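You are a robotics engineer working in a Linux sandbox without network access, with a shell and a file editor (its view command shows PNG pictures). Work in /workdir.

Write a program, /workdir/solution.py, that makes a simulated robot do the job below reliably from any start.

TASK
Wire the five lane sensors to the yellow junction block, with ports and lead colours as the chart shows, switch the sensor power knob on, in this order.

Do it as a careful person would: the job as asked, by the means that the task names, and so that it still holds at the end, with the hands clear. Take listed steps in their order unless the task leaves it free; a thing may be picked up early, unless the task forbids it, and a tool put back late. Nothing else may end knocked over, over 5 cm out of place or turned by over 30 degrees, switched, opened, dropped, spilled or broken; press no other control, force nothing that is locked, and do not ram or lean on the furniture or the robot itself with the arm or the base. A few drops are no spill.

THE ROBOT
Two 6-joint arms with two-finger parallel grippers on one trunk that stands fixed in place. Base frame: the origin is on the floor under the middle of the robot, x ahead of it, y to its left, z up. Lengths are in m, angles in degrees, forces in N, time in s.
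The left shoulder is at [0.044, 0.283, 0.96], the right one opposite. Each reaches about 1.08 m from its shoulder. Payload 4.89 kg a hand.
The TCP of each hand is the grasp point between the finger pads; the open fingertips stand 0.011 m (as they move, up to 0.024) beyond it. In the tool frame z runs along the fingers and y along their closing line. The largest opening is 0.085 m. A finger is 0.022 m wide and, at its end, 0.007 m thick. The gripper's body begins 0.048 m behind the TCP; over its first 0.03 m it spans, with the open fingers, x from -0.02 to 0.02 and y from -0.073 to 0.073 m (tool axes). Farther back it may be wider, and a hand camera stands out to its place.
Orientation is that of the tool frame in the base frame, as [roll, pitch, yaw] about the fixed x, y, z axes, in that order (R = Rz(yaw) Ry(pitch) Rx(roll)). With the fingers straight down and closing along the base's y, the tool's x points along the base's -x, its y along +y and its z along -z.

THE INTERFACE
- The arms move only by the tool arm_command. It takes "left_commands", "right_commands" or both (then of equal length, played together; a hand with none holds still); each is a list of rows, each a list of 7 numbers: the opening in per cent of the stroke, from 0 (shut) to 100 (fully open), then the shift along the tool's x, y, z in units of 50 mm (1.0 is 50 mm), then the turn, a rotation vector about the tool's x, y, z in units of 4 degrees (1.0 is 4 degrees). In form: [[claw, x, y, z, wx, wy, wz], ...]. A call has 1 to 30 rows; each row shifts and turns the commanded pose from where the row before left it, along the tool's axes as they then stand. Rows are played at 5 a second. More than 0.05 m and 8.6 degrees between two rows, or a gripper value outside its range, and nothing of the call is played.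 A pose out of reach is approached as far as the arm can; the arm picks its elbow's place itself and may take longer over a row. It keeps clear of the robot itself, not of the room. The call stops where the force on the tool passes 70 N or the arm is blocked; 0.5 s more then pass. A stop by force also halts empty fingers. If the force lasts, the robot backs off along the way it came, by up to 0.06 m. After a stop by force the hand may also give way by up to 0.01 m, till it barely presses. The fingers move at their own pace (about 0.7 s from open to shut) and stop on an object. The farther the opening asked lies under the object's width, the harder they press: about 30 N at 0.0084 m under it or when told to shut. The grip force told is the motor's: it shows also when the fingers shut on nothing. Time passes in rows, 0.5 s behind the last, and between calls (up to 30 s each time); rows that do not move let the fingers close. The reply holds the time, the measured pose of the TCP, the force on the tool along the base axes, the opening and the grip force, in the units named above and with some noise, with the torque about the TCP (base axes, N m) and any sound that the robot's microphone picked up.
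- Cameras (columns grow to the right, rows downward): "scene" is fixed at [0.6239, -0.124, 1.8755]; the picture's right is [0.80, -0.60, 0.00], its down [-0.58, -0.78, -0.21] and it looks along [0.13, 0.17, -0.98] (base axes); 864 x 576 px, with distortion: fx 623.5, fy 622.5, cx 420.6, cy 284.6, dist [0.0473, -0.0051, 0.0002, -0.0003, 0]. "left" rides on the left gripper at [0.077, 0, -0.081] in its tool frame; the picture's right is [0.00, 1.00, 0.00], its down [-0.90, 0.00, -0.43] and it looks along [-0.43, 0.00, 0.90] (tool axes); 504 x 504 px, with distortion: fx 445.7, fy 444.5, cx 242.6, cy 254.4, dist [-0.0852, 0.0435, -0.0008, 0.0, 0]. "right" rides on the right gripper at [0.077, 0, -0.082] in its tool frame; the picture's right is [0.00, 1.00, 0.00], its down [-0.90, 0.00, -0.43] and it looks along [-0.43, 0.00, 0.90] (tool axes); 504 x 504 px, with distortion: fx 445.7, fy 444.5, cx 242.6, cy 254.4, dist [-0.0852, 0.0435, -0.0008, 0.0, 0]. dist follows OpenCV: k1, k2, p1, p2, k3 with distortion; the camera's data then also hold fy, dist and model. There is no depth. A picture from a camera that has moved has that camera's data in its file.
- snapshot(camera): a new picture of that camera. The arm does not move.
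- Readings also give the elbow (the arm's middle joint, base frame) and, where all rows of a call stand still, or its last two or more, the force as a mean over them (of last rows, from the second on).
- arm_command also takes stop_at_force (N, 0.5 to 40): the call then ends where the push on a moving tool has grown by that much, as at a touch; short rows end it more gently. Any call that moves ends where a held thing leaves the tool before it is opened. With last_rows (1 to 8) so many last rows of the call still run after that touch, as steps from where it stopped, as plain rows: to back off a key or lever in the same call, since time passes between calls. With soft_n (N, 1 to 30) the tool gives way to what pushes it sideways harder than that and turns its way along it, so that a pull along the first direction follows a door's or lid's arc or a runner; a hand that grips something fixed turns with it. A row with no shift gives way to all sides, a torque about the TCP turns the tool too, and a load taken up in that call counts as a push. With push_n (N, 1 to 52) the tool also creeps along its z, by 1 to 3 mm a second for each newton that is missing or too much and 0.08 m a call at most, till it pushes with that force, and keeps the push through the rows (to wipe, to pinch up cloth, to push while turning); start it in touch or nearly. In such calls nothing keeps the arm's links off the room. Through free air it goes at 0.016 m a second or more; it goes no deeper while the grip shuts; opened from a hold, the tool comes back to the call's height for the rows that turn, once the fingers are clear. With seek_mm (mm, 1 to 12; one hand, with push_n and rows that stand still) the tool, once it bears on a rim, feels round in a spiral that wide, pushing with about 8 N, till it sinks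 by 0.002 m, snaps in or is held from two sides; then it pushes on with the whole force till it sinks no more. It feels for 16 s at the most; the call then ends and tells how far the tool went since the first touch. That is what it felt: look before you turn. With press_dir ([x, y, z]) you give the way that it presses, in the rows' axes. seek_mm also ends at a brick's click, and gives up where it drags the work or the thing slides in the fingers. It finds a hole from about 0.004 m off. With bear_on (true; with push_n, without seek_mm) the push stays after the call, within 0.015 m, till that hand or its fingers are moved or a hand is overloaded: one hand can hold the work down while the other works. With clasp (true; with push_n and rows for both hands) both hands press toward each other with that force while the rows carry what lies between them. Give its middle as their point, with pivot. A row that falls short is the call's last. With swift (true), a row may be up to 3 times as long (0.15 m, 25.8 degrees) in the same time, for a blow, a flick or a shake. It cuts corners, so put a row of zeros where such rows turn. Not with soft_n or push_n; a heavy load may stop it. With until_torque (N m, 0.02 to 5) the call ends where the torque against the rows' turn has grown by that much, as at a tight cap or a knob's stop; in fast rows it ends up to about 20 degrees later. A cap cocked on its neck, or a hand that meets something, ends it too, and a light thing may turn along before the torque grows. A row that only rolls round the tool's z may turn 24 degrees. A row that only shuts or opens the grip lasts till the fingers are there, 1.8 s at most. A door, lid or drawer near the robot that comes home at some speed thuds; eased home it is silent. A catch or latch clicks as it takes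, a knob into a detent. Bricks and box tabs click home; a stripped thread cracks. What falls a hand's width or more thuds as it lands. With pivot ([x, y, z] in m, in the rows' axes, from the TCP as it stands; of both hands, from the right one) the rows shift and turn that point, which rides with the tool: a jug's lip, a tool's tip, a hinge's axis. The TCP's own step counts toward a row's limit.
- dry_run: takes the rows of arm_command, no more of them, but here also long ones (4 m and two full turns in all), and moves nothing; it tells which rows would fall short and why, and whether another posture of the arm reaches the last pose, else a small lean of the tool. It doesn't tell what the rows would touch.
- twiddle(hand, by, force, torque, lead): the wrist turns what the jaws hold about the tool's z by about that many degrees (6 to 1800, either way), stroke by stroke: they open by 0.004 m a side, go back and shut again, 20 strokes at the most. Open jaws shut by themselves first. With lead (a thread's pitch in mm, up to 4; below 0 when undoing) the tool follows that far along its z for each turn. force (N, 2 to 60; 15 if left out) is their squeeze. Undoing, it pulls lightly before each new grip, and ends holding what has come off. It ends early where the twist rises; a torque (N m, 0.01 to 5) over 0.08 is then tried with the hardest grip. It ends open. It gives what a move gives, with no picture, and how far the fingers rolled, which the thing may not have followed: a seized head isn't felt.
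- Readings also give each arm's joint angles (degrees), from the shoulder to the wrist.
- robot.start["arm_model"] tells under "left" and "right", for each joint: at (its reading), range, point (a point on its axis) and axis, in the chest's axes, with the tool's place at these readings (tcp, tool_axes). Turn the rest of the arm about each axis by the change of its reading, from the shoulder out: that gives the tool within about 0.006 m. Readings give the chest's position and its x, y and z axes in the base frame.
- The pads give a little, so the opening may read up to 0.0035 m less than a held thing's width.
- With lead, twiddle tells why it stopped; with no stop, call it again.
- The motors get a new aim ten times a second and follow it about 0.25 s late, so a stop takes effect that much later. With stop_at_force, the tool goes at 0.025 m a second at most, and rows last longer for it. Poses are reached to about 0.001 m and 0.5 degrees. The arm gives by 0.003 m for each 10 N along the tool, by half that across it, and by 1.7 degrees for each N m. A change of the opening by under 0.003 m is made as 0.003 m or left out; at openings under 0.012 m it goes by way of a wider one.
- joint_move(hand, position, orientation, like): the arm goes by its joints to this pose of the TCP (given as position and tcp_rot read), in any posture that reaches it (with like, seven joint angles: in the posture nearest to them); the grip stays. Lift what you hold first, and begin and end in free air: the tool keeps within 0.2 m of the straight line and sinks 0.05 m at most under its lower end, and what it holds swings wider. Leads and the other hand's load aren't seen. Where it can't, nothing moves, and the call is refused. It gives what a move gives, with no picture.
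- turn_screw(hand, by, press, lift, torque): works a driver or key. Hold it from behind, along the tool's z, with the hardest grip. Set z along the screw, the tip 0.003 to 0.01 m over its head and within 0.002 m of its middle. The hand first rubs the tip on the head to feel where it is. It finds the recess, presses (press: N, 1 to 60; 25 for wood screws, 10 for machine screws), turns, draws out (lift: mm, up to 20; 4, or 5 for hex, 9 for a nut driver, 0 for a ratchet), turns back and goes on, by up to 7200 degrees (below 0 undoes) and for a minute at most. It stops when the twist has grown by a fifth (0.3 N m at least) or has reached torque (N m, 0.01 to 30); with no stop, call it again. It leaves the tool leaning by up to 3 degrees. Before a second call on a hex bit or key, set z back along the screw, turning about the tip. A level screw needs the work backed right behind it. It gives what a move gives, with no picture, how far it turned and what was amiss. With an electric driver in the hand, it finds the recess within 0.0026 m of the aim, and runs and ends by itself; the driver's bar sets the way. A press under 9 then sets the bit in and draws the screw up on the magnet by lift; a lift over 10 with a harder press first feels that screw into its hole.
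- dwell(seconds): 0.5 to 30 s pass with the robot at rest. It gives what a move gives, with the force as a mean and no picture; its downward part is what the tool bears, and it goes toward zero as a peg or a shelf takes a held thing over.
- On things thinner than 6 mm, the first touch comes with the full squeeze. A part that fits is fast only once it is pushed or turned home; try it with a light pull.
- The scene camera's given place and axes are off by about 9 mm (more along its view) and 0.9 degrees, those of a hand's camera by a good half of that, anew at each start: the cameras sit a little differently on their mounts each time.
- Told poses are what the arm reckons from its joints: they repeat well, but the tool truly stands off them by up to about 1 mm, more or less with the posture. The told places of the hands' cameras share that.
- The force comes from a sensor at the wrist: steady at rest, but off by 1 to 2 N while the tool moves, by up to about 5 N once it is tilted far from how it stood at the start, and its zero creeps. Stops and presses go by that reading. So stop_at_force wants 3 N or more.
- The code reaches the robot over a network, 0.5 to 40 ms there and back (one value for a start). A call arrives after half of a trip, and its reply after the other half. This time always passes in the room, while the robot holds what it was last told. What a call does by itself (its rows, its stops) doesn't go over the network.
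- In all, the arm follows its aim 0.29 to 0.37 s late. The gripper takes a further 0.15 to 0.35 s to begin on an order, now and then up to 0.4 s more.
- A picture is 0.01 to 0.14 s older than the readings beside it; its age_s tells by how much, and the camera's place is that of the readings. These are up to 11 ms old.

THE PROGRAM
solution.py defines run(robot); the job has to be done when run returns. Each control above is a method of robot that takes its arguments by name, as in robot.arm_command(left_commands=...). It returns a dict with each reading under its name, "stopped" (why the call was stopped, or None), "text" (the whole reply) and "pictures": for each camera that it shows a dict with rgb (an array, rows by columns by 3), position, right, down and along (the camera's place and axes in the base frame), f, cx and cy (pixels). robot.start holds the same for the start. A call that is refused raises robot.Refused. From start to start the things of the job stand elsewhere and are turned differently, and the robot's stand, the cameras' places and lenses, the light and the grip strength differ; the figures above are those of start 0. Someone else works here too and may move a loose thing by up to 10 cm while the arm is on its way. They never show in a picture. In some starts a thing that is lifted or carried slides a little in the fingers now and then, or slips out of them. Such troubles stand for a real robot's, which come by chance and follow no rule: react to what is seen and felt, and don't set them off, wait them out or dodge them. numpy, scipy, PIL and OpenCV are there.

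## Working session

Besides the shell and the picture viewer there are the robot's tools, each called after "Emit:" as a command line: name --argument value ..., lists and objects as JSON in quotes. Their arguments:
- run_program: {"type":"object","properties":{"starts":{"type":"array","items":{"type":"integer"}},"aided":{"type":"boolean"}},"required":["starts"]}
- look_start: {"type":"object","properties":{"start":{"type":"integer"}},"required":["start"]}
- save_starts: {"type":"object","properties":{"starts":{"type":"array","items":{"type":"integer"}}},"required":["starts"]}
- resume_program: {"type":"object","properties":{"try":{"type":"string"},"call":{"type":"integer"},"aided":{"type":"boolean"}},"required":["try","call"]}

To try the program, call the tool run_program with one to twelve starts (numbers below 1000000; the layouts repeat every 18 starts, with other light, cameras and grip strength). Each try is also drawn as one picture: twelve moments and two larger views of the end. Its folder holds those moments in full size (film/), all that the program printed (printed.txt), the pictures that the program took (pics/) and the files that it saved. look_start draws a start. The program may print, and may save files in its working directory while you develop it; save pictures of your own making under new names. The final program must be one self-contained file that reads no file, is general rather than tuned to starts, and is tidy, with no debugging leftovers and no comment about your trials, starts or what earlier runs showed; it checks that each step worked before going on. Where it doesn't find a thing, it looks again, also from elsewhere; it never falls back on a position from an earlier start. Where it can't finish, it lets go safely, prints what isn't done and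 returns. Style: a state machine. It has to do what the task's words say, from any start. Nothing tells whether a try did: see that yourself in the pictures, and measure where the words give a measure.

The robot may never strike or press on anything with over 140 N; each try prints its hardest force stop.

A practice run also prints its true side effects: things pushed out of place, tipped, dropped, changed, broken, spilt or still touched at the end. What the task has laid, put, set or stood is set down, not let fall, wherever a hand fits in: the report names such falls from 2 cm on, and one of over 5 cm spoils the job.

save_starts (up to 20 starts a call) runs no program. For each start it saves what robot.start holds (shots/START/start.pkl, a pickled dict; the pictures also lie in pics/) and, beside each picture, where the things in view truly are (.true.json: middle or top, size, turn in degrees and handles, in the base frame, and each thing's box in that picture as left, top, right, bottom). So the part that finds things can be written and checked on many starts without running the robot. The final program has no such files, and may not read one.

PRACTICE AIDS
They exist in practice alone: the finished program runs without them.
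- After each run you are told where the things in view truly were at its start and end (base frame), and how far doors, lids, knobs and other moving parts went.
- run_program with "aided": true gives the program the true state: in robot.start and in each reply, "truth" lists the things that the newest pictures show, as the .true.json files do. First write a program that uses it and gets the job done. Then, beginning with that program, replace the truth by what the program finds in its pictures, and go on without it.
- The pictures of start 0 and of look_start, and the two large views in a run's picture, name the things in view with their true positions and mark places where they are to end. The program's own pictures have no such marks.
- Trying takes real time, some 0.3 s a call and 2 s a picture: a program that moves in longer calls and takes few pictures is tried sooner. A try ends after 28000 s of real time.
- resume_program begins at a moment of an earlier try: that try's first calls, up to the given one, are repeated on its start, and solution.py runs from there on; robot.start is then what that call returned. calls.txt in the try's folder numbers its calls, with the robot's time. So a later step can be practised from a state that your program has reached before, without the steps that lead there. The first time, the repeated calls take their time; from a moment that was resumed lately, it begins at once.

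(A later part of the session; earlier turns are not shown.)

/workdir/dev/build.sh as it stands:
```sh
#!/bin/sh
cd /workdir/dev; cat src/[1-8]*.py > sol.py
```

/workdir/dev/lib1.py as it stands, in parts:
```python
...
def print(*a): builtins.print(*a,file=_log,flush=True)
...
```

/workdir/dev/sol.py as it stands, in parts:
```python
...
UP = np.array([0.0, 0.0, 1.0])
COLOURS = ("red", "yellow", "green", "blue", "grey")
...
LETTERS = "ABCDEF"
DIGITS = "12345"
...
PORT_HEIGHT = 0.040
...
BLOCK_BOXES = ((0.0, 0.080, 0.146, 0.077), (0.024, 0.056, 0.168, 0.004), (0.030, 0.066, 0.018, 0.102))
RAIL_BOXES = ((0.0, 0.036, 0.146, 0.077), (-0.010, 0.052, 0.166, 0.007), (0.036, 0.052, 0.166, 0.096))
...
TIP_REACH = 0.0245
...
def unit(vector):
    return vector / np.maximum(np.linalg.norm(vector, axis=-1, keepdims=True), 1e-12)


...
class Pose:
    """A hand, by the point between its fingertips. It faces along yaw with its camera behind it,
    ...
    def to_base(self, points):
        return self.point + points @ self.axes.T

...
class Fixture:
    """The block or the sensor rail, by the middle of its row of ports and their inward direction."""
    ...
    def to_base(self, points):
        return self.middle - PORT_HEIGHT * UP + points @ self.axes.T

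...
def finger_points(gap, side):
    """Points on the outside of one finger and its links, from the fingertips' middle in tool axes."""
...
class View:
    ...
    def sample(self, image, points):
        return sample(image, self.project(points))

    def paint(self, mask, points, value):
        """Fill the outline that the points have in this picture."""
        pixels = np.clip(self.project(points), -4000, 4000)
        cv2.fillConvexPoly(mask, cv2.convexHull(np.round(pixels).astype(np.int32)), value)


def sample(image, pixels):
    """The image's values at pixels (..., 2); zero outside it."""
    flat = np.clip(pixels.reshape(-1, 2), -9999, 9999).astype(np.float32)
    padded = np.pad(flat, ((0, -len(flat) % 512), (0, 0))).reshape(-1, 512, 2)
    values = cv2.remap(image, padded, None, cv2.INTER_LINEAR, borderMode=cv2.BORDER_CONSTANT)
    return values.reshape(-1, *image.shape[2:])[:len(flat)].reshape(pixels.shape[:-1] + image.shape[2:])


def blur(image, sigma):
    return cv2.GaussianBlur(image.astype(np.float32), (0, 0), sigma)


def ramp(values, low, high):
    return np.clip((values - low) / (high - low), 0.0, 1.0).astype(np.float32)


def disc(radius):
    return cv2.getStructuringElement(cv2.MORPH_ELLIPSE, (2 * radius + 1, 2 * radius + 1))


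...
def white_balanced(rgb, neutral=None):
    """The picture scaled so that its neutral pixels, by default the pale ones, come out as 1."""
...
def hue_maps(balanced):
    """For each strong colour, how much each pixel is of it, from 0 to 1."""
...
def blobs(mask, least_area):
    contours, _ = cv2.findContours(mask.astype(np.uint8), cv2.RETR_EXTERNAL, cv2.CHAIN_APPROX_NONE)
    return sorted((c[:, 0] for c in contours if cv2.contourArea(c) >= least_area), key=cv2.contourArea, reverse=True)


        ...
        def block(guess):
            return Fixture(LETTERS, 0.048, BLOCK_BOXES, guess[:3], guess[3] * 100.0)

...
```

View /workdir/dev/o2.png

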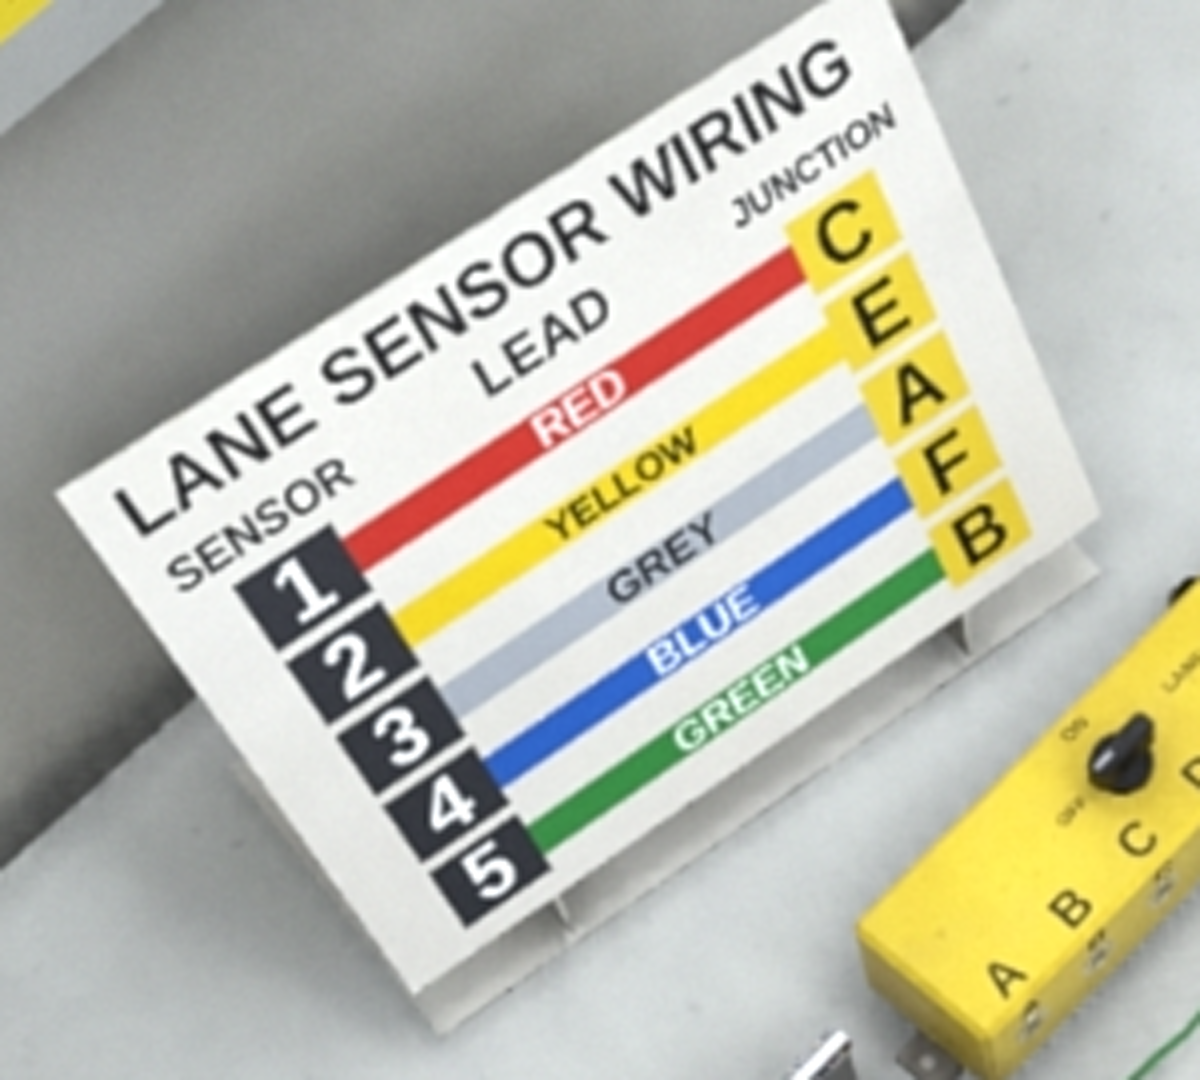

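View /workdir/dev/o.png

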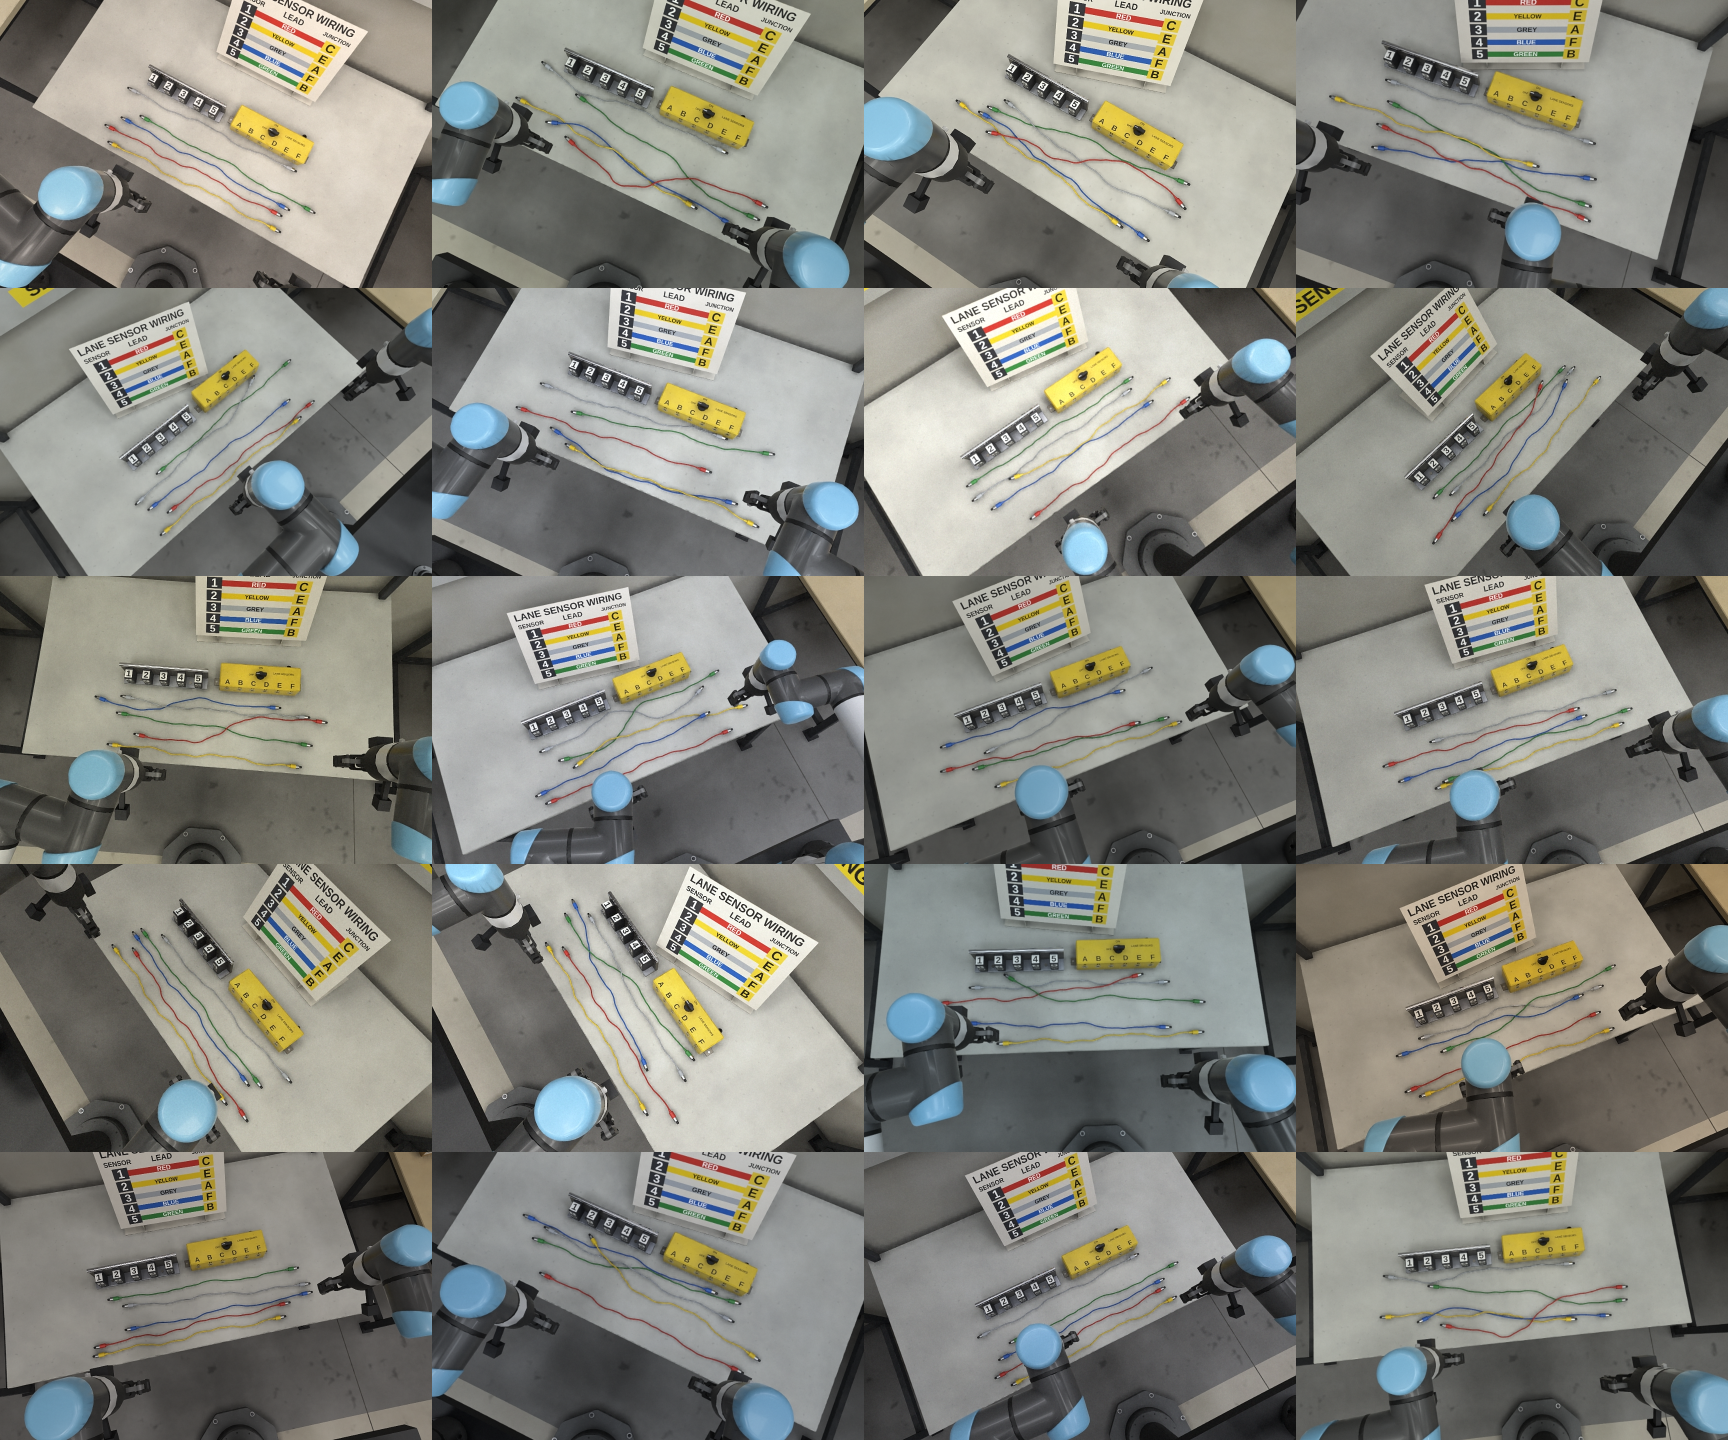

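```bash
cd /workdir; cat > dev/src/30_chart.py <<'E'
# ---------------------------------------------------------------------------------- the chart

def find_stripe(mask):
    """The two ends of a long straight bar whose middle is hidden by its label, or None."""
    solid = cv2.morphologyEx(mask.astype(np.uint8), cv2.MORPH_OPEN, disc(2))
    best, ends = 0.0, None
    for halves in itertools.combinations(blobs(solid, 60)[:8], 2):
        outline = np.vstack(halves)
        areas = [cv2.contourArea(half) for half in halves]
        width, length = sorted(cv2.minAreaRect(outline)[1])
        filled = sum(areas) / cv2.contourArea(cv2.convexHull(outline))
        if length > 7 * width and filled > 0.5 and min(areas) > best:
            first, second = (np.array(cv2.minAreaRect(half)[0]) for half in halves)
            line = (first + second) / 2 + np.outer(np.arange(-0.7, 0.7, 0.002) * length, unit(second - first))
            on = line[sample(mask.astype(np.float32), line) > 0.5]
            if len(on):
                best, ends = min(areas), on[[0, -1]]
    return ends


def chart_patch(image, homography, across, down):
    """A part of the chart, whose stripes run from 0 to 1 across and lie at 0 to 4 down."""
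    points = np.stack(np.meshgrid(across, down), -1)
    return sample(image, cv2.perspectiveTransform(points, homography))


def find_chart(balanced, hues):
    """The homography from the chart to the picture, or None unless all of its rows show."""
    stripes = [find_stripe(hues[colour] > 0.6) for colour in ("red", "green", "blue")]
    if any(ends is None for ends in stripes):
        return None
    along = unit(stripes[0][1] - stripes[0][0])
    stripes = [ends[np.argsort(ends @ along)] for ends in stripes]
    stripes = np.array(sorted(stripes, key=lambda ends: ends.mean(0) @ [-along[1], along[0]]))
    level = balanced.mean(2)
    dark, pale = (ramp(level, 0.55, 0.4) * (level > 0), ramp(balanced.min(2), 0.45, 0.6))
    rows = np.arange(5.0)
    best, found = 0.6, None
    for ends, numbers in itertools.product((stripes, stripes[::-1, ::-1]), itertools.combinations(rows, 3)):
        corners = np.array([(side, row) for row in numbers for side in (0.0, 1.0)])
        homography, _ = cv2.findHomography(corners, ends.reshape(-1, 2))
        if homography is None:
            continue
        signs = (chart_patch(dark, homography, [-0.22, -0.03], rows),
                 chart_patch(hues["yellow"], homography, [1.03, 1.22], rows),
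                 chart_patch(pale, homography, [0.1, 0.25, 0.75, 0.9], rows[1:] - 0.5))
        score = min(sign.mean(1).min() for sign in signs)
        if score > best:
            best, found = score, homography
    return found


def glyph(ink):
    """A sign cut to its outline and scaled for comparing."""
    left, top, width, height = cv2.boundingRect((ink > (ink.min() + ink.max()) / 2).astype(np.uint8))
    cut = blur(cv2.resize(ink[top:top + max(height, 1), left:left + max(width, 1)], (20, 24)), 1.0)
    return unit((cut - cut.mean()).ravel())


def read_signs(inks, alphabet):
    """The different signs of the alphabet that the patches show, or None."""
    printed = [glyph(cv2.putText(np.zeros((90, 90), np.float32), sign, (12, 76), cv2.FONT_HERSHEY_SIMPLEX, 2.6, 1.0, 9))
               for sign in alphabet]
    likeness = np.array([glyph(ink) for ink in inks]) @ np.array(printed).T
    patches, signs = linear_sum_assignment(-likeness)
    chosen = likeness[patches, signs]
    if chosen.min() < 0.25 or np.any(chosen < likeness.max(1) - 0.1):
        return None
    return [alphabet[sign] for sign in signs]


def read_chart(rgb):
    """For each lead colour its sensor and its junction port, or None."""
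    balanced = white_balanced(rgb)
    hues = hue_maps(balanced)
    homography = find_chart(balanced, hues)
    if homography is None:
        return None
    red = blur(rgb[..., 0], 0.3)
    across, down = np.linspace(0.035, 0.215, 40), np.linspace(-0.36, 0.36, 40)
    digits = read_signs([chart_patch(red, homography, across - 0.25, down + row) for row in range(5)], DIGITS)
    letters = read_signs([-chart_patch(red, homography, across + 1.0, down + row) for row in range(5)], LETTERS)
    shares = {colour: chart_patch(hue, homography, [0.1, 0.2, 0.8, 0.9], np.arange(5.0)).mean(1)
              for colour, hue in hues.items()}
    shares["grey"] = np.full(5, 0.5)
    colours = [max(shares, key=lambda colour: shares[colour][row]) for row in range(5)]
    if digits is None or letters is None or set(colours) != set(COLOURS):
        return None
    return dict(zip(colours, zip(digits, letters)))


E
sh dev/build.sh; cat > dev/t2.py <<'E'
from sol import *
import pickle,sol
good={'red':('1','C'),'yellow':('2','E'),'grey':('3','A'),'blue':('4','F'),'green':('5','B')}
o=sol.linear_sum_assignment
L=[]
def spy(m): L.append(-m); return o(m)
sol.linear_sum_assignment=spy
ims=[]
for i in range(38):
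    rgb=pickle.load(open(f'shots/{i}/start.pkl','rb'))['pictures']['scene']['rgb']
    L.clear(); r=read_chart(rgb)
    s=''
    if L:
        for m,t in zip(L,([0,1,2,3,4],[2,4,0,5,1])):
            ch=m[range(5),t]; m=m.copy(); m[range(5),t]=-1; s+=f' {ch.round(2)} {(ch-m.max(1)).round(2)}'
    print(i,'OK' if r==good else r,s)
    b=white_balanced(rgb); H=find_chart(b,hue_maps(b))
    if H is not None: ims.append(chart_patch(rgb,H,np.linspace(-.3,1.3,240),np.linspace(-.7,4.7,200)))
while len(ims)%7: ims.append(ims[0]*0)
cv2.imwrite('dev/o.png',np.vstack([np.hstack(ims[k:k+7]) for k in range(0,len(ims),7)])[:,:,::-1])
E
python dev/t2.py
```

```text
0 None 
1 None 
2 None 
3 None 
4 None 
5 None 
6 None 
7 None 
8 None 
9 None 
10 None 
11 None 
12 None 
13 None 
14 None 
15 None 
16 None 
17 None 
18 None 
19 None 
20 None 
21 None 
22 None 
23 None 
24 None 
25 None 
26 None 
27 None 
28 None 
29 None 
30 None 
31 None 
32 None 
33 None 
34 None 
35 None 
36 None 
37 None Traceback (most recent call last):
  File "/workdir/dev/t2.py", line 20, in <module>
    cv2.imwrite('dev/o.png',np.vstack([np.hstack(ims[k:k+7]) for k in range(0,len(ims),7)])[:,:,::-1])
                            ~~~~~~~~~^^^^^^^^^^^^^^^^^^^^^^^^^^^^^^^^^^^^^^^^^^^^^^^^^^^^^^
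    return _nx.concatenate(arrs, 0, dtype=dtype, casting=casting)
           ~~~~~~~~~~~~~~~^^^^^^^^^^^^^^^^^^^^^^^^^^^^^^^^^^^^^^^
ValueError: need at least one array to concatenate
```

```bash
cd /workdir; cat > dev/t2b.py <<'E'
from sol import *
import pickle,sol
rgb=pickle.load(open(f'shots/6/start.pkl','rb'))['pictures']['scene']['rgb']
b=white_balanced(rgb); hues=hue_maps(b)
st=[find_stripe(hues[c]>0.6) for c in ('red','blue','green')]; print(st)
if all(s is not None for s in st):
    st=np.array([s[np.argsort(s[:,0])] for s in st])
    H,_=cv2.findHomography(np.array([(s,r) for r in (0,3,4.) for s in (0,1.)]),st.reshape(-1,2))
    cv2.imwrite('dev/o.png',chart_patch(rgb,H,np.linspace(-.4,1.4,900),np.linspace(-1,5,600))[:,:,::-1])
E
python dev/t2b.py
```

```text
[array([[206.81456761, 139.16870186],
       [318.73410174,  65.53596757]]), array([[241.57697986, 193.81069104],
       [345.35895589, 122.93805928]]), array([[253.35921655, 209.71728356],
       [353.75120262, 140.41149426]])]
```

View /workdir/dev/o.png

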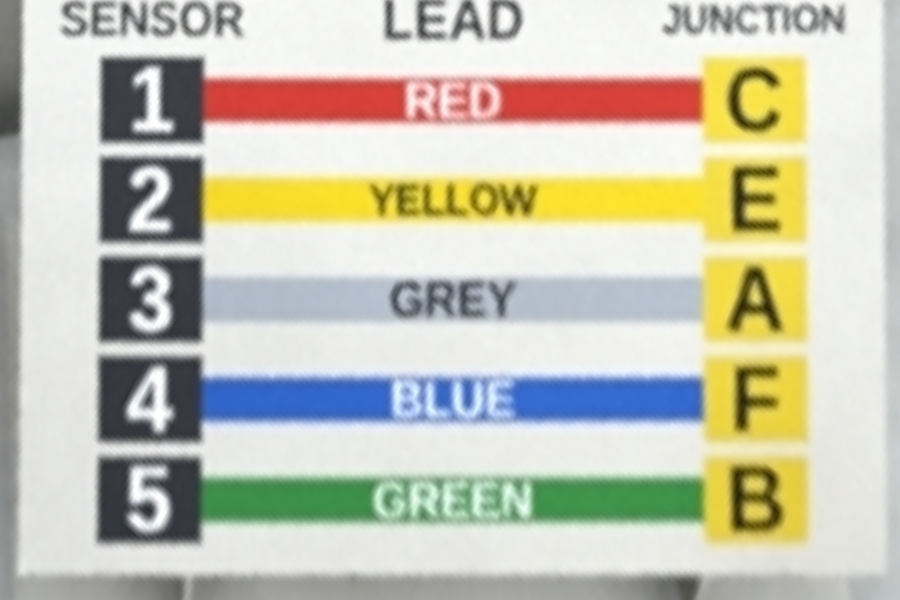

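```bash
cd /workdir; sed -i 's/\[-0.22, -0.03\]/[-0.18, -0.025]/; s/\[1.03, 1.22\]/[1.025, 1.18]/; s/np.linspace(0.035, 0.215, 40), np.linspace(-0.36, 0.36, 40)/np.linspace(0.03, 0.175, 40), np.linspace(-0.35, 0.35, 40)/; s/across - 0.25/across - 0.205/' dev/src/30_chart.py; sh dev/build.sh; python dev/t2.py
```

```text
0 None  [-0.04  0.86  0.67  0.76  0.84] [-0.5   0.57  0.16  0.48  0.39] [0.94 0.93 0.92 0.84 0.92] [0.37 0.18 0.98 0.28 0.25]
1 None  [0.03 0.93 0.67 0.77 0.85] [-0.38  0.68  0.13  0.45  0.38] [0.96 0.93 0.92 0.87 0.9 ] [0.36 0.19 1.   0.29 0.21]
2 None  [-0.05  0.93  0.63  0.75  0.88] [-0.52  0.69  0.14  0.45  0.39] [0.97 0.92 0.93 0.79 0.9 ] [0.46 0.22 1.   0.29 0.21]
3 None  [-0.11  0.93  0.63  0.71  0.86] [-0.58  0.64  0.13  0.36  0.39] [0.96 0.93 0.94 0.85 0.9 ] [0.39 0.21 1.07 0.29 0.25]
4 None  [-0.17  0.94  0.61  0.77  0.87] [-0.62  0.74  0.04  0.46  0.38] [0.96 0.92 0.94 0.84 0.89] [0.4  0.21 1.05 0.28 0.2 ]
5 None  [-0.1   0.94  0.65  0.79  0.8 ] [-0.56  0.68  0.18  0.48  0.36] [0.97 0.92 0.92 0.82 0.9 ] [0.43 0.21 1.03 0.28 0.2 ]
6 None  [-0.17  0.9   0.65  0.8   0.83] [-0.6   0.67  0.14  0.5   0.39] [0.96 0.93 0.91 0.84 0.87] [0.38 0.18 0.97 0.28 0.2 ]
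7 None  [-0.1   0.91  0.69  0.73  0.83] [-0.55  0.68  0.22  0.44  0.37] [0.98 0.93 0.94 0.84 0.94] [0.38 0.21 1.1  0.29 0.24]
8 None 
9 None  [-0.18  0.92  0.64  0.77  0.85] [-0.61  0.64  0.13  0.45  0.38] [0.93 0.92 0.9  0.85 0.91] [0.31 0.16 0.96 0.29 0.27]
10 None  [-0.19  0.95  0.7   0.69  0.81] [-0.65  0.72  0.22  0.34  0.36] [0.97 0.93 0.93 0.83 0.91] [0.45 0.21 1.04 0.29 0.26]
11 None  [-0.05  0.9   0.64  0.82  0.86] [-0.52  0.65  0.16  0.52  0.37] [0.96 0.92 0.9  0.83 0.88] [0.37 0.19 0.96 0.28 0.23]
12 None  [-0.12  0.92  0.65  0.78  0.82] [-0.58  0.65  0.11  0.45  0.41] [0.95 0.93 0.91 0.84 0.92] [0.34 0.18 1.03 0.29 0.27]
13 None  [-0.12  0.91  0.64  0.8   0.86] [-0.56  0.62  0.13  0.53  0.38] [0.95 0.94 0.93 0.85 0.9 ] [0.36 0.2  1.04 0.29 0.25]
14 None  [-0.07  0.94  0.63  0.78  0.87] [-0.52  0.72  0.08  0.45  0.38] [0.96 0.92 0.94 0.86 0.92] [0.41 0.19 1.06 0.28 0.23]
15 None  [-0.04  0.9   0.68  0.8   0.84] [-0.51  0.64  0.21  0.5   0.37] [0.96 0.92 0.92 0.84 0.9 ] [0.37 0.2  0.98 0.28 0.22]
16 None  [-0.16  0.95  0.61  0.75  0.86] [-0.61  0.7   0.04  0.43  0.36] [0.96 0.91 0.94 0.83 0.89] [0.48 0.2  1.03 0.28 0.23]
17 None  [-0.11  0.91  0.67  0.81  0.87] [-0.55  0.63  0.17  0.5   0.35] [0.97 0.91 0.91 0.8  0.92] [0.45 0.21 1.03 0.28 0.25]
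18 None  [-0.03  0.95  0.69  0.76  0.84] [-0.5   0.7   0.2   0.43  0.4 ] [0.97 0.93 0.92 0.82 0.93] [0.39 0.2  1.03 0.29 0.24]
19 None 
20 None  [-0.04  0.91  0.64  0.78  0.83] [-0.5   0.68  0.15  0.45  0.36] [0.98 0.92 0.95 0.8  0.91] [0.41 0.21 1.04 0.28 0.24]
21 None  [-0.1   0.95  0.64  0.77  0.85] [-0.48  0.68  0.16  0.45  0.38] [0.4  0.93 0.92 0.81 0.92] [0.12 0.21 0.99 0.3  0.28]
22 None  [-0.02  0.88  0.66  0.8   0.82] [-0.47  0.61  0.14  0.48  0.38] [0.96 0.91 0.9  0.82 0.89] [0.37 0.17 1.02 0.28 0.23]
23 None  [-0.09  0.94  0.65  0.81  0.84] [-0.53  0.71  0.17  0.48  0.36] [0.96 0.91 0.92 0.87 0.92] [0.43 0.18 0.99 0.27 0.23]
24 None  [-0.16  0.9   0.63  0.78  0.84] [-0.6   0.63  0.12  0.44  0.39] [0.95 0.92 0.9  0.85 0.91] [0.36 0.18 0.97 0.29 0.25]
25 None  [-0.13  0.94  0.64  0.72  0.85] [-0.6   0.69  0.1   0.33  0.38] [0.94 0.94 0.91 0.83 0.92] [0.35 0.21 0.97 0.28 0.28]
26 None  [-0.09  0.91  0.63  0.73  0.83] [-0.55  0.6   0.09  0.34  0.37] [0.96 0.93 0.93 0.81 0.9 ] [0.38 0.21 1.06 0.28 0.2 ]
27 None 
28 None  [-0.1   0.89  0.67  0.72  0.84] [-0.55  0.63  0.16  0.34  0.37] [0.96 0.92 0.91 0.86 0.93] [0.38 0.21 1.04 0.28 0.25]
29 None  [-0.17  0.94  0.62  0.78  0.86] [-0.59  0.67  0.07  0.43  0.37] [0.96 0.89 0.89 0.77 0.92] [0.39 0.18 0.91 0.29 0.21]
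30 None  [-0.14  0.95  0.71  0.72  0.81] [-0.59  0.68  0.24  0.35  0.37] [0.95 0.93 0.93 0.87 0.9 ] [0.4  0.2  1.05 0.28 0.25]
31 None  [-0.19  0.93  0.65  0.72  0.82] [-0.62  0.68  0.18  0.35  0.39] [0.97 0.92 0.93 0.86 0.93] [0.41 0.23 1.05 0.28 0.25]
32 None  [-0.07  0.13  0.75  0.84  0.85] [-0.37 -0.31  0.33  0.55  0.35] [0.96 0.94 0.92 0.81 0.9 ] [0.42 0.18 1.05 0.29 0.23]
33 None  [-0.13  0.9   0.69  0.75  0.88] [-0.59  0.64  0.22  0.4   0.39] [0.96 0.9  0.93 0.85 0.89] [0.44 0.2  0.99 0.29 0.23]
34 None  [-0.12  0.95  0.66  0.79  0.89] [-0.59  0.69  0.15  0.49  0.38] [0.97 0.91 0.94 0.8  0.9 ] [0.37 0.2  1.05 0.29 0.22]
35 None 
36 None  [-0.05  0.95  0.65  0.76  0.83] [-0.53  0.73  0.17  0.42  0.37] [0.96 0.94 0.92 0.83 0.9 ] [0.4  0.22 0.99 0.28 0.23]
37 None  [-0.12  0.92  0.67  0.84  0.85] [-0.56  0.67  0.21  0.57  0.36] [0.22 0.91 0.92 0.82 0.9 ] [0.08 0.14 1.01 0.28 0.2 ]
```

```bash
cd /workdir; python - <<'E'
p='dev/src/30_chart.py'; s=open(p).read()
a=s.index('    printed = [glyph'); b=s.index('    patches, signs')
s=s[:a]+'''    printed = [[glyph(cv2.putText(np.zeros((90, 90), np.float32), sign, (12, 76), font, 2.6, 1.0, 8))
                for font in (cv2.FONT_HERSHEY_SIMPLEX, cv2.FONT_HERSHEY_COMPLEX)] for sign in alphabet]
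    likeness = np.einsum("ik,jfk->ijf", [glyph(ink) for ink in inks], printed).max(2)
'''+s[b:]
s=s.replace('chosen.min() < 0.25','chosen.min() < 0.5')
open(p,'w').write(s)
E
sh dev/build.sh; python dev/t2.py | cut -c1-150
```

```text
0 OK  [0.93 0.82 0.81 0.78 0.82] [0.53 0.39 0.23 0.54 0.32] [0.94 0.92 0.92 0.79 0.89] [0.47 0.16 0.89 0.25 0.22]
1 OK  [0.92 0.89 0.77 0.78 0.8 ] [0.48 0.48 0.22 0.5  0.31] [0.96 0.87 0.92 0.85 0.85] [0.43 0.17 0.89 0.26 0.17]
2 OK  [0.93 0.9  0.81 0.77 0.84] [0.52 0.47 0.22 0.5  0.31] [0.95 0.86 0.92 0.72 0.82] [0.49 0.19 0.87 0.25 0.17]
3 OK  [0.93 0.88 0.77 0.74 0.83] [0.52 0.46 0.22 0.42 0.32] [0.96 0.87 0.94 0.8  0.85] [0.48 0.19 0.89 0.25 0.21]
4 OK  [0.92 0.92 0.81 0.79 0.85] [0.5  0.53 0.19 0.51 0.31] [0.96 0.88 0.94 0.78 0.81] [0.44 0.19 0.88 0.25 0.15]
5 OK  [0.93 0.88 0.76 0.8  0.77] [0.51 0.48 0.25 0.53 0.26] [0.96 0.85 0.92 0.74 0.82] [0.46 0.17 0.89 0.24 0.16]
6 OK  [0.93 0.84 0.74 0.79 0.79] [0.57 0.48 0.22 0.54 0.31] [0.95 0.88 0.91 0.79 0.84] [0.45 0.15 0.91 0.25 0.18]
7 OK  [0.94 0.86 0.84 0.75 0.8 ] [0.53 0.42 0.25 0.5  0.28] [0.96 0.89 0.94 0.78 0.89] [0.41 0.19 0.89 0.26 0.2 ]
8 None 
9 OK  [0.92 0.86 0.77 0.78 0.83] [0.55 0.42 0.21 0.48 0.31] [0.94 0.9  0.91 0.8  0.87] [0.42 0.15 0.92 0.26 0.24]
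10 OK  [0.9  0.91 0.83 0.71 0.79] [0.47 0.51 0.24 0.38 0.28] [0.95 0.9  0.94 0.78 0.84] [0.5  0.19 0.92 0.26 0.22]
11 OK  [0.93 0.84 0.81 0.81 0.82] [0.53 0.4  0.2  0.57 0.3 ] [0.96 0.88 0.9  0.77 0.86] [0.46 0.17 0.88 0.24 0.2 ]
12 OK  [0.93 0.86 0.78 0.78 0.8 ] [0.54 0.44 0.21 0.49 0.34] [0.97 0.92 0.91 0.8  0.92] [0.42 0.16 0.91 0.25 0.24]
13 OK  [0.93 0.86 0.81 0.8  0.82] [0.55 0.44 0.22 0.58 0.29] [0.96 0.9  0.93 0.81 0.87] [0.46 0.18 0.88 0.25 0.22]
14 OK  [0.89 0.91 0.81 0.79 0.82] [0.49 0.48 0.2  0.49 0.29] [0.96 0.88 0.94 0.81 0.86] [0.5  0.18 0.89 0.25 0.19]
15 OK  [0.93 0.84 0.79 0.8  0.81] [0.53 0.42 0.24 0.53 0.29] [0.97 0.87 0.92 0.79 0.84] [0.45 0.17 0.88 0.24 0.18]
16 OK  [0.92 0.91 0.81 0.76 0.85] [0.52 0.5  0.2  0.46 0.29] [0.93 0.86 0.94 0.78 0.81] [0.51 0.18 0.87 0.25 0.19]
17 OK  [0.94 0.85 0.81 0.81 0.81] [0.54 0.41 0.23 0.55 0.27] [0.95 0.84 0.92 0.75 0.86] [0.49 0.19 0.88 0.25 0.21]
18 OK  [0.94 0.9  0.81 0.76 0.81] [0.53 0.5  0.25 0.47 0.3 ] [0.97 0.87 0.93 0.76 0.88] [0.42 0.18 0.95 0.26 0.19]
19 None 
20 OK  [0.91 0.86 0.77 0.8  0.79] [0.51 0.42 0.23 0.5  0.27] [0.97 0.88 0.95 0.72 0.83] [0.44 0.19 0.89 0.25 0.19]
21 None  [0.85 0.92 0.83 0.78 0.82] [0.42 0.51 0.22 0.49 0.3 ] [0.47 0.91 0.92 0.75 0.87] [0.07 0.19 0.87 0.26 0.24]
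22 OK  [0.92 0.82 0.78 0.79 0.79] [0.54 0.39 0.21 0.52 0.29] [0.95 0.86 0.9  0.76 0.85] [0.46 0.15 0.9  0.24 0.2 ]
23 OK  [0.93 0.91 0.77 0.81 0.8 ] [0.55 0.53 0.22 0.53 0.25] [0.95 0.86 0.93 0.83 0.88] [0.47 0.17 0.87 0.24 0.19]
24 OK  [0.93 0.83 0.77 0.77 0.79] [0.55 0.42 0.21 0.46 0.31] [0.96 0.88 0.9  0.81 0.89] [0.46 0.16 0.91 0.26 0.22]
25 OK  [0.91 0.91 0.78 0.72 0.82] [0.49 0.49 0.22 0.35 0.29] [0.95 0.88 0.92 0.77 0.89] [0.44 0.18 0.9  0.25 0.25]
26 OK  [0.9  0.89 0.83 0.74 0.79] [0.48 0.43 0.2  0.39 0.29] [0.96 0.88 0.94 0.75 0.81] [0.44 0.18 0.92 0.25 0.16]
27 None 
28 OK  [0.9  0.84 0.82 0.72 0.82] [0.51 0.39 0.23 0.35 0.3 ] [0.96 0.86 0.92 0.81 0.88] [0.43 0.18 0.9  0.24 0.21]
29 OK  [0.88 0.9  0.77 0.78 0.82] [0.52 0.48 0.2  0.47 0.28] [0.95 0.84 0.9  0.69 0.87] [0.48 0.16 0.89 0.25 0.18]
30 OK  [0.94 0.93 0.82 0.73 0.79] [0.54 0.5  0.24 0.38 0.28] [0.95 0.9  0.94 0.84 0.83] [0.5  0.18 0.9  0.25 0.2 ]
31 OK  [0.93 0.89 0.84 0.73 0.8 ] [0.54 0.45 0.24 0.39 0.3 ] [0.95 0.86 0.93 0.81 0.88] [0.44 0.2  0.89 0.25 0.22]
32 None  [0.65 0.12 0.71 0.84 0.8 ] [ 0.24 -0.39  0.34  0.6   0.29] [0.94 0.92 0.92 0.73 0.85] [0.48 0.15 0.92 0.25 0.2 ]
33 OK  [0.9  0.88 0.82 0.76 0.86] [0.48 0.43 0.25 0.43 0.32] [0.94 0.82 0.93 0.79 0.8 ] [0.48 0.16 0.91 0.26 0.19]
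34 OK  [0.93 0.9  0.85 0.8  0.86] [0.5  0.46 0.22 0.53 0.32] [0.97 0.84 0.94 0.74 0.83] [0.41 0.18 0.88 0.26 0.18]
35 None 
36 OK  [0.91 0.92 0.81 0.77 0.81] [0.47 0.51 0.23 0.46 0.28] [0.96 0.89 0.92 0.76 0.81] [0.47 0.18 0.87 0.25 0.18]
37 None  [0.9  0.88 0.8  0.83 0.8 ] [0.53 0.47 0.24 0.62 0.29] [0.31 0.91 0.92 0.78 0.84] [-0.07  0.13  0.93  0.25  0.16]
```

```bash
cd /workdir; sed -i 's/chosen.min() < 0.5/chosen.min() < 0.6/' dev/src/30_chart.py; sh dev/build.sh; cat > dev/t2b.py <<'E'
from sol import *
import pickle,sol
ims=[]
for i in (8,19,27,35):
    rgb=pickle.load(open(f'shots/{i}/start.pkl','rb'))['pictures']['scene']['rgb']
    b=white_balanced(rgb); hues=hue_maps(b); im=rgb.copy()
    for c in ('red','blue','green'):
        s=find_stripe(hues[c]>0.6)
        if s is not None: cv2.line(im,*[tuple(p.round().astype(int)) for p in s],(255,0,255),1)
        else: print(i,c)
    ims.append(im[:400])
cv2.imwrite('dev/o.png',np.vstack([np.hstack(ims[:2]),np.hstack(ims[2:])])[:,:,::-1])
E
python dev/t2b.py
```

```text
27 blue
```

View /workdir/dev/o.png

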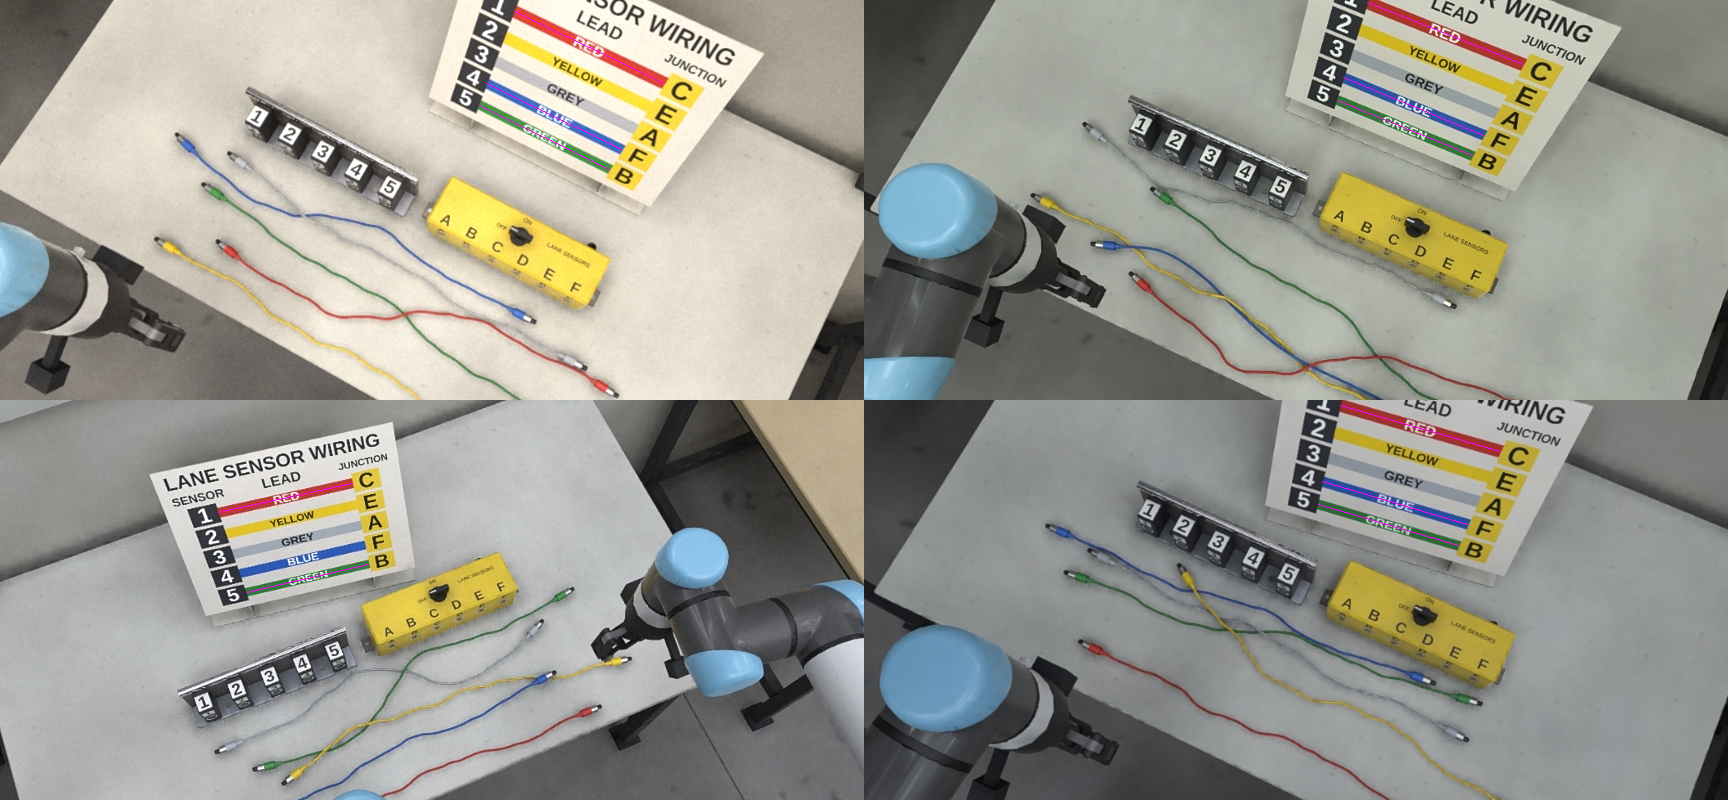

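```bash
cd /workdir; python - <<'E'
p='dev/src/30_chart.py'; s=open(p).read()
a=s.index('def find_stripe'); b=s.index('def chart_patch')
s=s[:a]+'''def find_stripe(mask):
    """The two ends of the largest straight bar, which its label may cut in two, or None."""
    parts = blobs(cv2.morphologyEx(mask.astype(np.uint8), cv2.MORPH_OPEN, disc(2)), 60)[:8]
    best, ends = 0.0, None
    for bar in itertools.chain(itertools.combinations(parts, 1), itertools.combinations(parts, 2)):
        hull = cv2.convexHull(np.vstack(bar))
        area = sum(cv2.contourArea(part) for part in bar)
        width, length = sorted(cv2.minAreaRect(hull)[1])
        if length > 7 * width and area > max(best, 0.5 * cv2.contourArea(hull)):
            along, middle = cv2.fitLine(np.vstack(bar), cv2.DIST_L2, 0, 0.01, 0.01).reshape(2, 2)
            line = middle + np.outer(np.arange(-0.7, 0.7, 0.002) * length, along)
            on = line[sample(mask.astype(np.float32), line) > 0.5]
            if len(on):
                best, ends = area, on[[0, -1]]
    return ends


'''+s[b:]
open(p,'w').write(s)
E
sh dev/build.sh; python dev/t2.py | cut -c1-8 | tr '\n' ' '
cat > dev/src/40_sight.py <<'E'
# ---------------------------------------------------------------------------------- leads and plugs

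@dataclass(frozen=True, eq=False)
class Bench:
    """The two fixtures and the top that they stand on."""

    block: Fixture
    rail: Fixture

    @property
    def height(self):
        return (self.block.middle[2] + self.rail.middle[2]) / 2 - PORT_HEIGHT

    def distance(self, points):
        return np.minimum(self.block.distance(points), self.rail.distance(points))

    def on_top(self, points, height):
        return points + (self.height + height - points[..., 2:]) * UP


class Sight(View):
    """A hand camera's picture of the bench, with a map of where each lead's colour shows."""

    def __init__(self, picture, mount, hand, gap, bench):
        super().__init__(picture, mount)
        self.bench = bench
        self.unhidden, self.bare, off_block = np.ones((3, *self.rgb.shape[:2]), np.float32)
        for fixture in (bench.block, bench.rail):
            for box in fixture.boxes:
                self.paint(self.bare, fixture.corners(box), 0.0)
        self.paint(off_block, bench.block.corners(bench.block.boxes[0]), 0.0)
        for side in (-1, 1):
            self.paint(self.unhidden, hand.to_base(finger_points(gap, side)), 0.0)
        self.bare *= self.unhidden
        balanced = white_balanced(self.rgb, self.bare > 0)
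        self.level = balanced.mean(2)
        self.colours = hue_maps(balanced)
        self.colours["grey"] = self.grey_map(balanced)
        self.colours["yellow"] *= cv2.erode(off_block, disc(2))
        self.known = dict.fromkeys(COLOURS, self.unhidden) | {"yellow": off_block * self.unhidden, "grey": self.bare}
        self.dark = ramp(self.level, 0.55, 0.3)

    def grey_map(self, balanced):
        """The grey lead is a little bluer than the bench around it."""
        blueness = np.log(blur(balanced, 0.8) + 0.05) @ np.float32([-0.5, -0.5, 1.0])
        strong = cv2.dilate(sum(self.colours.values()), disc(2))
        plain = self.bare * (strong < 0.1) * ramp(self.level, 0.5, 0.7)
        shrink = 0.004 * self.focal[0] / (self.origin[2] - self.bench.height)
        weight, around = plain, 0.0
        for _ in range(3):
            small = cv2.resize(np.dstack([blueness * weight, weight]), None, fx=1 / shrink, fy=1 / shrink,
                               interpolation=cv2.INTER_AREA)
            total, share = cv2.split(cv2.resize(blur(small, 4.0), blueness.shape[::-1]))
            around = total / (share + 1e-3)
            weight = plain * ramp(blueness - around, 0.025, 0.01)
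        others = np.maximum(cv2.dilate(self.colours["blue"], disc(2)), sum(self.colours.values()))
        return ramp(blueness - around, 0.02, 0.055) * ramp(others, 0.2, 0.05) * ramp(self.level, 0.2, 0.35) * self.bare


E
sh dev/build.sh; cat > dev/tl.py <<'E'
from sol import *
import pickle,json,glob
def bench_for(ky): return Bench(Fixture(LETTERS,0.048,BLOCK_BOXES,np.array([0.869,ky,0.78]),0.),Fixture(DIGITS,0.065,RAIL_BOXES,np.array([0.869,ky+0.36,0.78]),0.))
def pose_of(st,hand):
    R=Rotation.from_euler('xyz',st[hand+'_tcp_rot'],degrees=True).as_matrix()
    yaw,roll,ml=Rotation.from_matrix(R*[-1,1,-1]).as_euler('ZXY',degrees=True)
    return Pose(np.array(st[hand+'_position'])+TIP_REACH*R[:,2],yaw,-ml,roll)
def shot(i,hand):
    s=pickle.load(open(f'shots/{i}/start.pkl','rb')); T=json.load(open(f'shots/{i}/pics/000_scene.true.json'))['things']
    ky=[t for t in T if 'knob' in t['name']][0]['pivot'][1]
    return Sight(s['pictures'][hand],np.zeros(6),pose_of(s,hand),0.085,bench_for(ky)),T
def old(f,hand):
    d=pickle.load(open(f,'rb'))
    return Sight(d['pic'],np.load(f'dev/mount_003_start0_{hand}.npy'),pose_of(d['st'],hand),d['st'][hand+'_finger_gap'],bench_for(-0.075))
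RGB={'red':(1,0,0),'yellow':(1,1,0),'green':(0,1,0),'blue':(0,0.3,1),'grey':(1,1,1)}
def mapimg(s):
    im=sum(m[...,None]*np.float32(RGB[c]) for c,m in s.colours.items())+(1-s.bare)[...,None]*np.float32([0.15,0,0.15])+(1-s.unhidden)[...,None]*0.15
    return (np.clip(im,0,1)*255).astype(np.uint8)
def save(ims,cols,f='dev/o.png'):
    ims=list(ims)
    while len(ims)%cols: ims.append(ims[0]*0)
    cv2.imwrite(f,np.vstack([np.hstack(ims[k:k+cols]) for k in range(0,len(ims),cols)])[:,:,::-1])
E
cat > dev/t3.py <<'E'
from tl import *
import time
t=time.time()
S=[shot(i,h)[0] for i,h in ((8,'left'),(25,'right'),(9,'right'),(36,'left'))]+[old(f'runs/004_start0/{n}.pkl',n.split('_')[1]) for n in ('red_left_0','yellow_right_2','red_left_4','blue_left_3')]
print(time.time()-t)
save([s.rgb for s in S[:4]]+[mapimg(s) for s in S[:4]]+[(s.rgb*(0.6+0.4*s.unhidden[...,None])+100*(1-s.unhidden[...,None])*[1,0,0]).clip(0,255).astype(np.uint8) for s in S[4:]]+[mapimg(s) for s in S[4:]],4)
E
python dev/t3.py
```

```text
0 OK  [0 1 OK  [0 2 OK  [0 3 OK  [0 4 OK  [0 5 OK  [0 6 OK  [0 7 OK  [0 8 None  9 OK  [0 10 OK  [ 11 OK  [ 12 OK  [ 13 OK  [ 14 OK  [ 15 OK  [ 16 OK  [ 17 OK  [ 18 OK  [ 19 None  20 OK  [ 21 None  22 OK  [ 23 OK  [ 24 OK  [ 25 OK  [ 26 OK  [ 27 None  28 OK  [ 29 OK  [ 30 OK  [ 31 OK  [ 32 None  33 OK  [ 34 OK  [ 35 None  36 OK  [ 37 None  0.8537352085113525
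```

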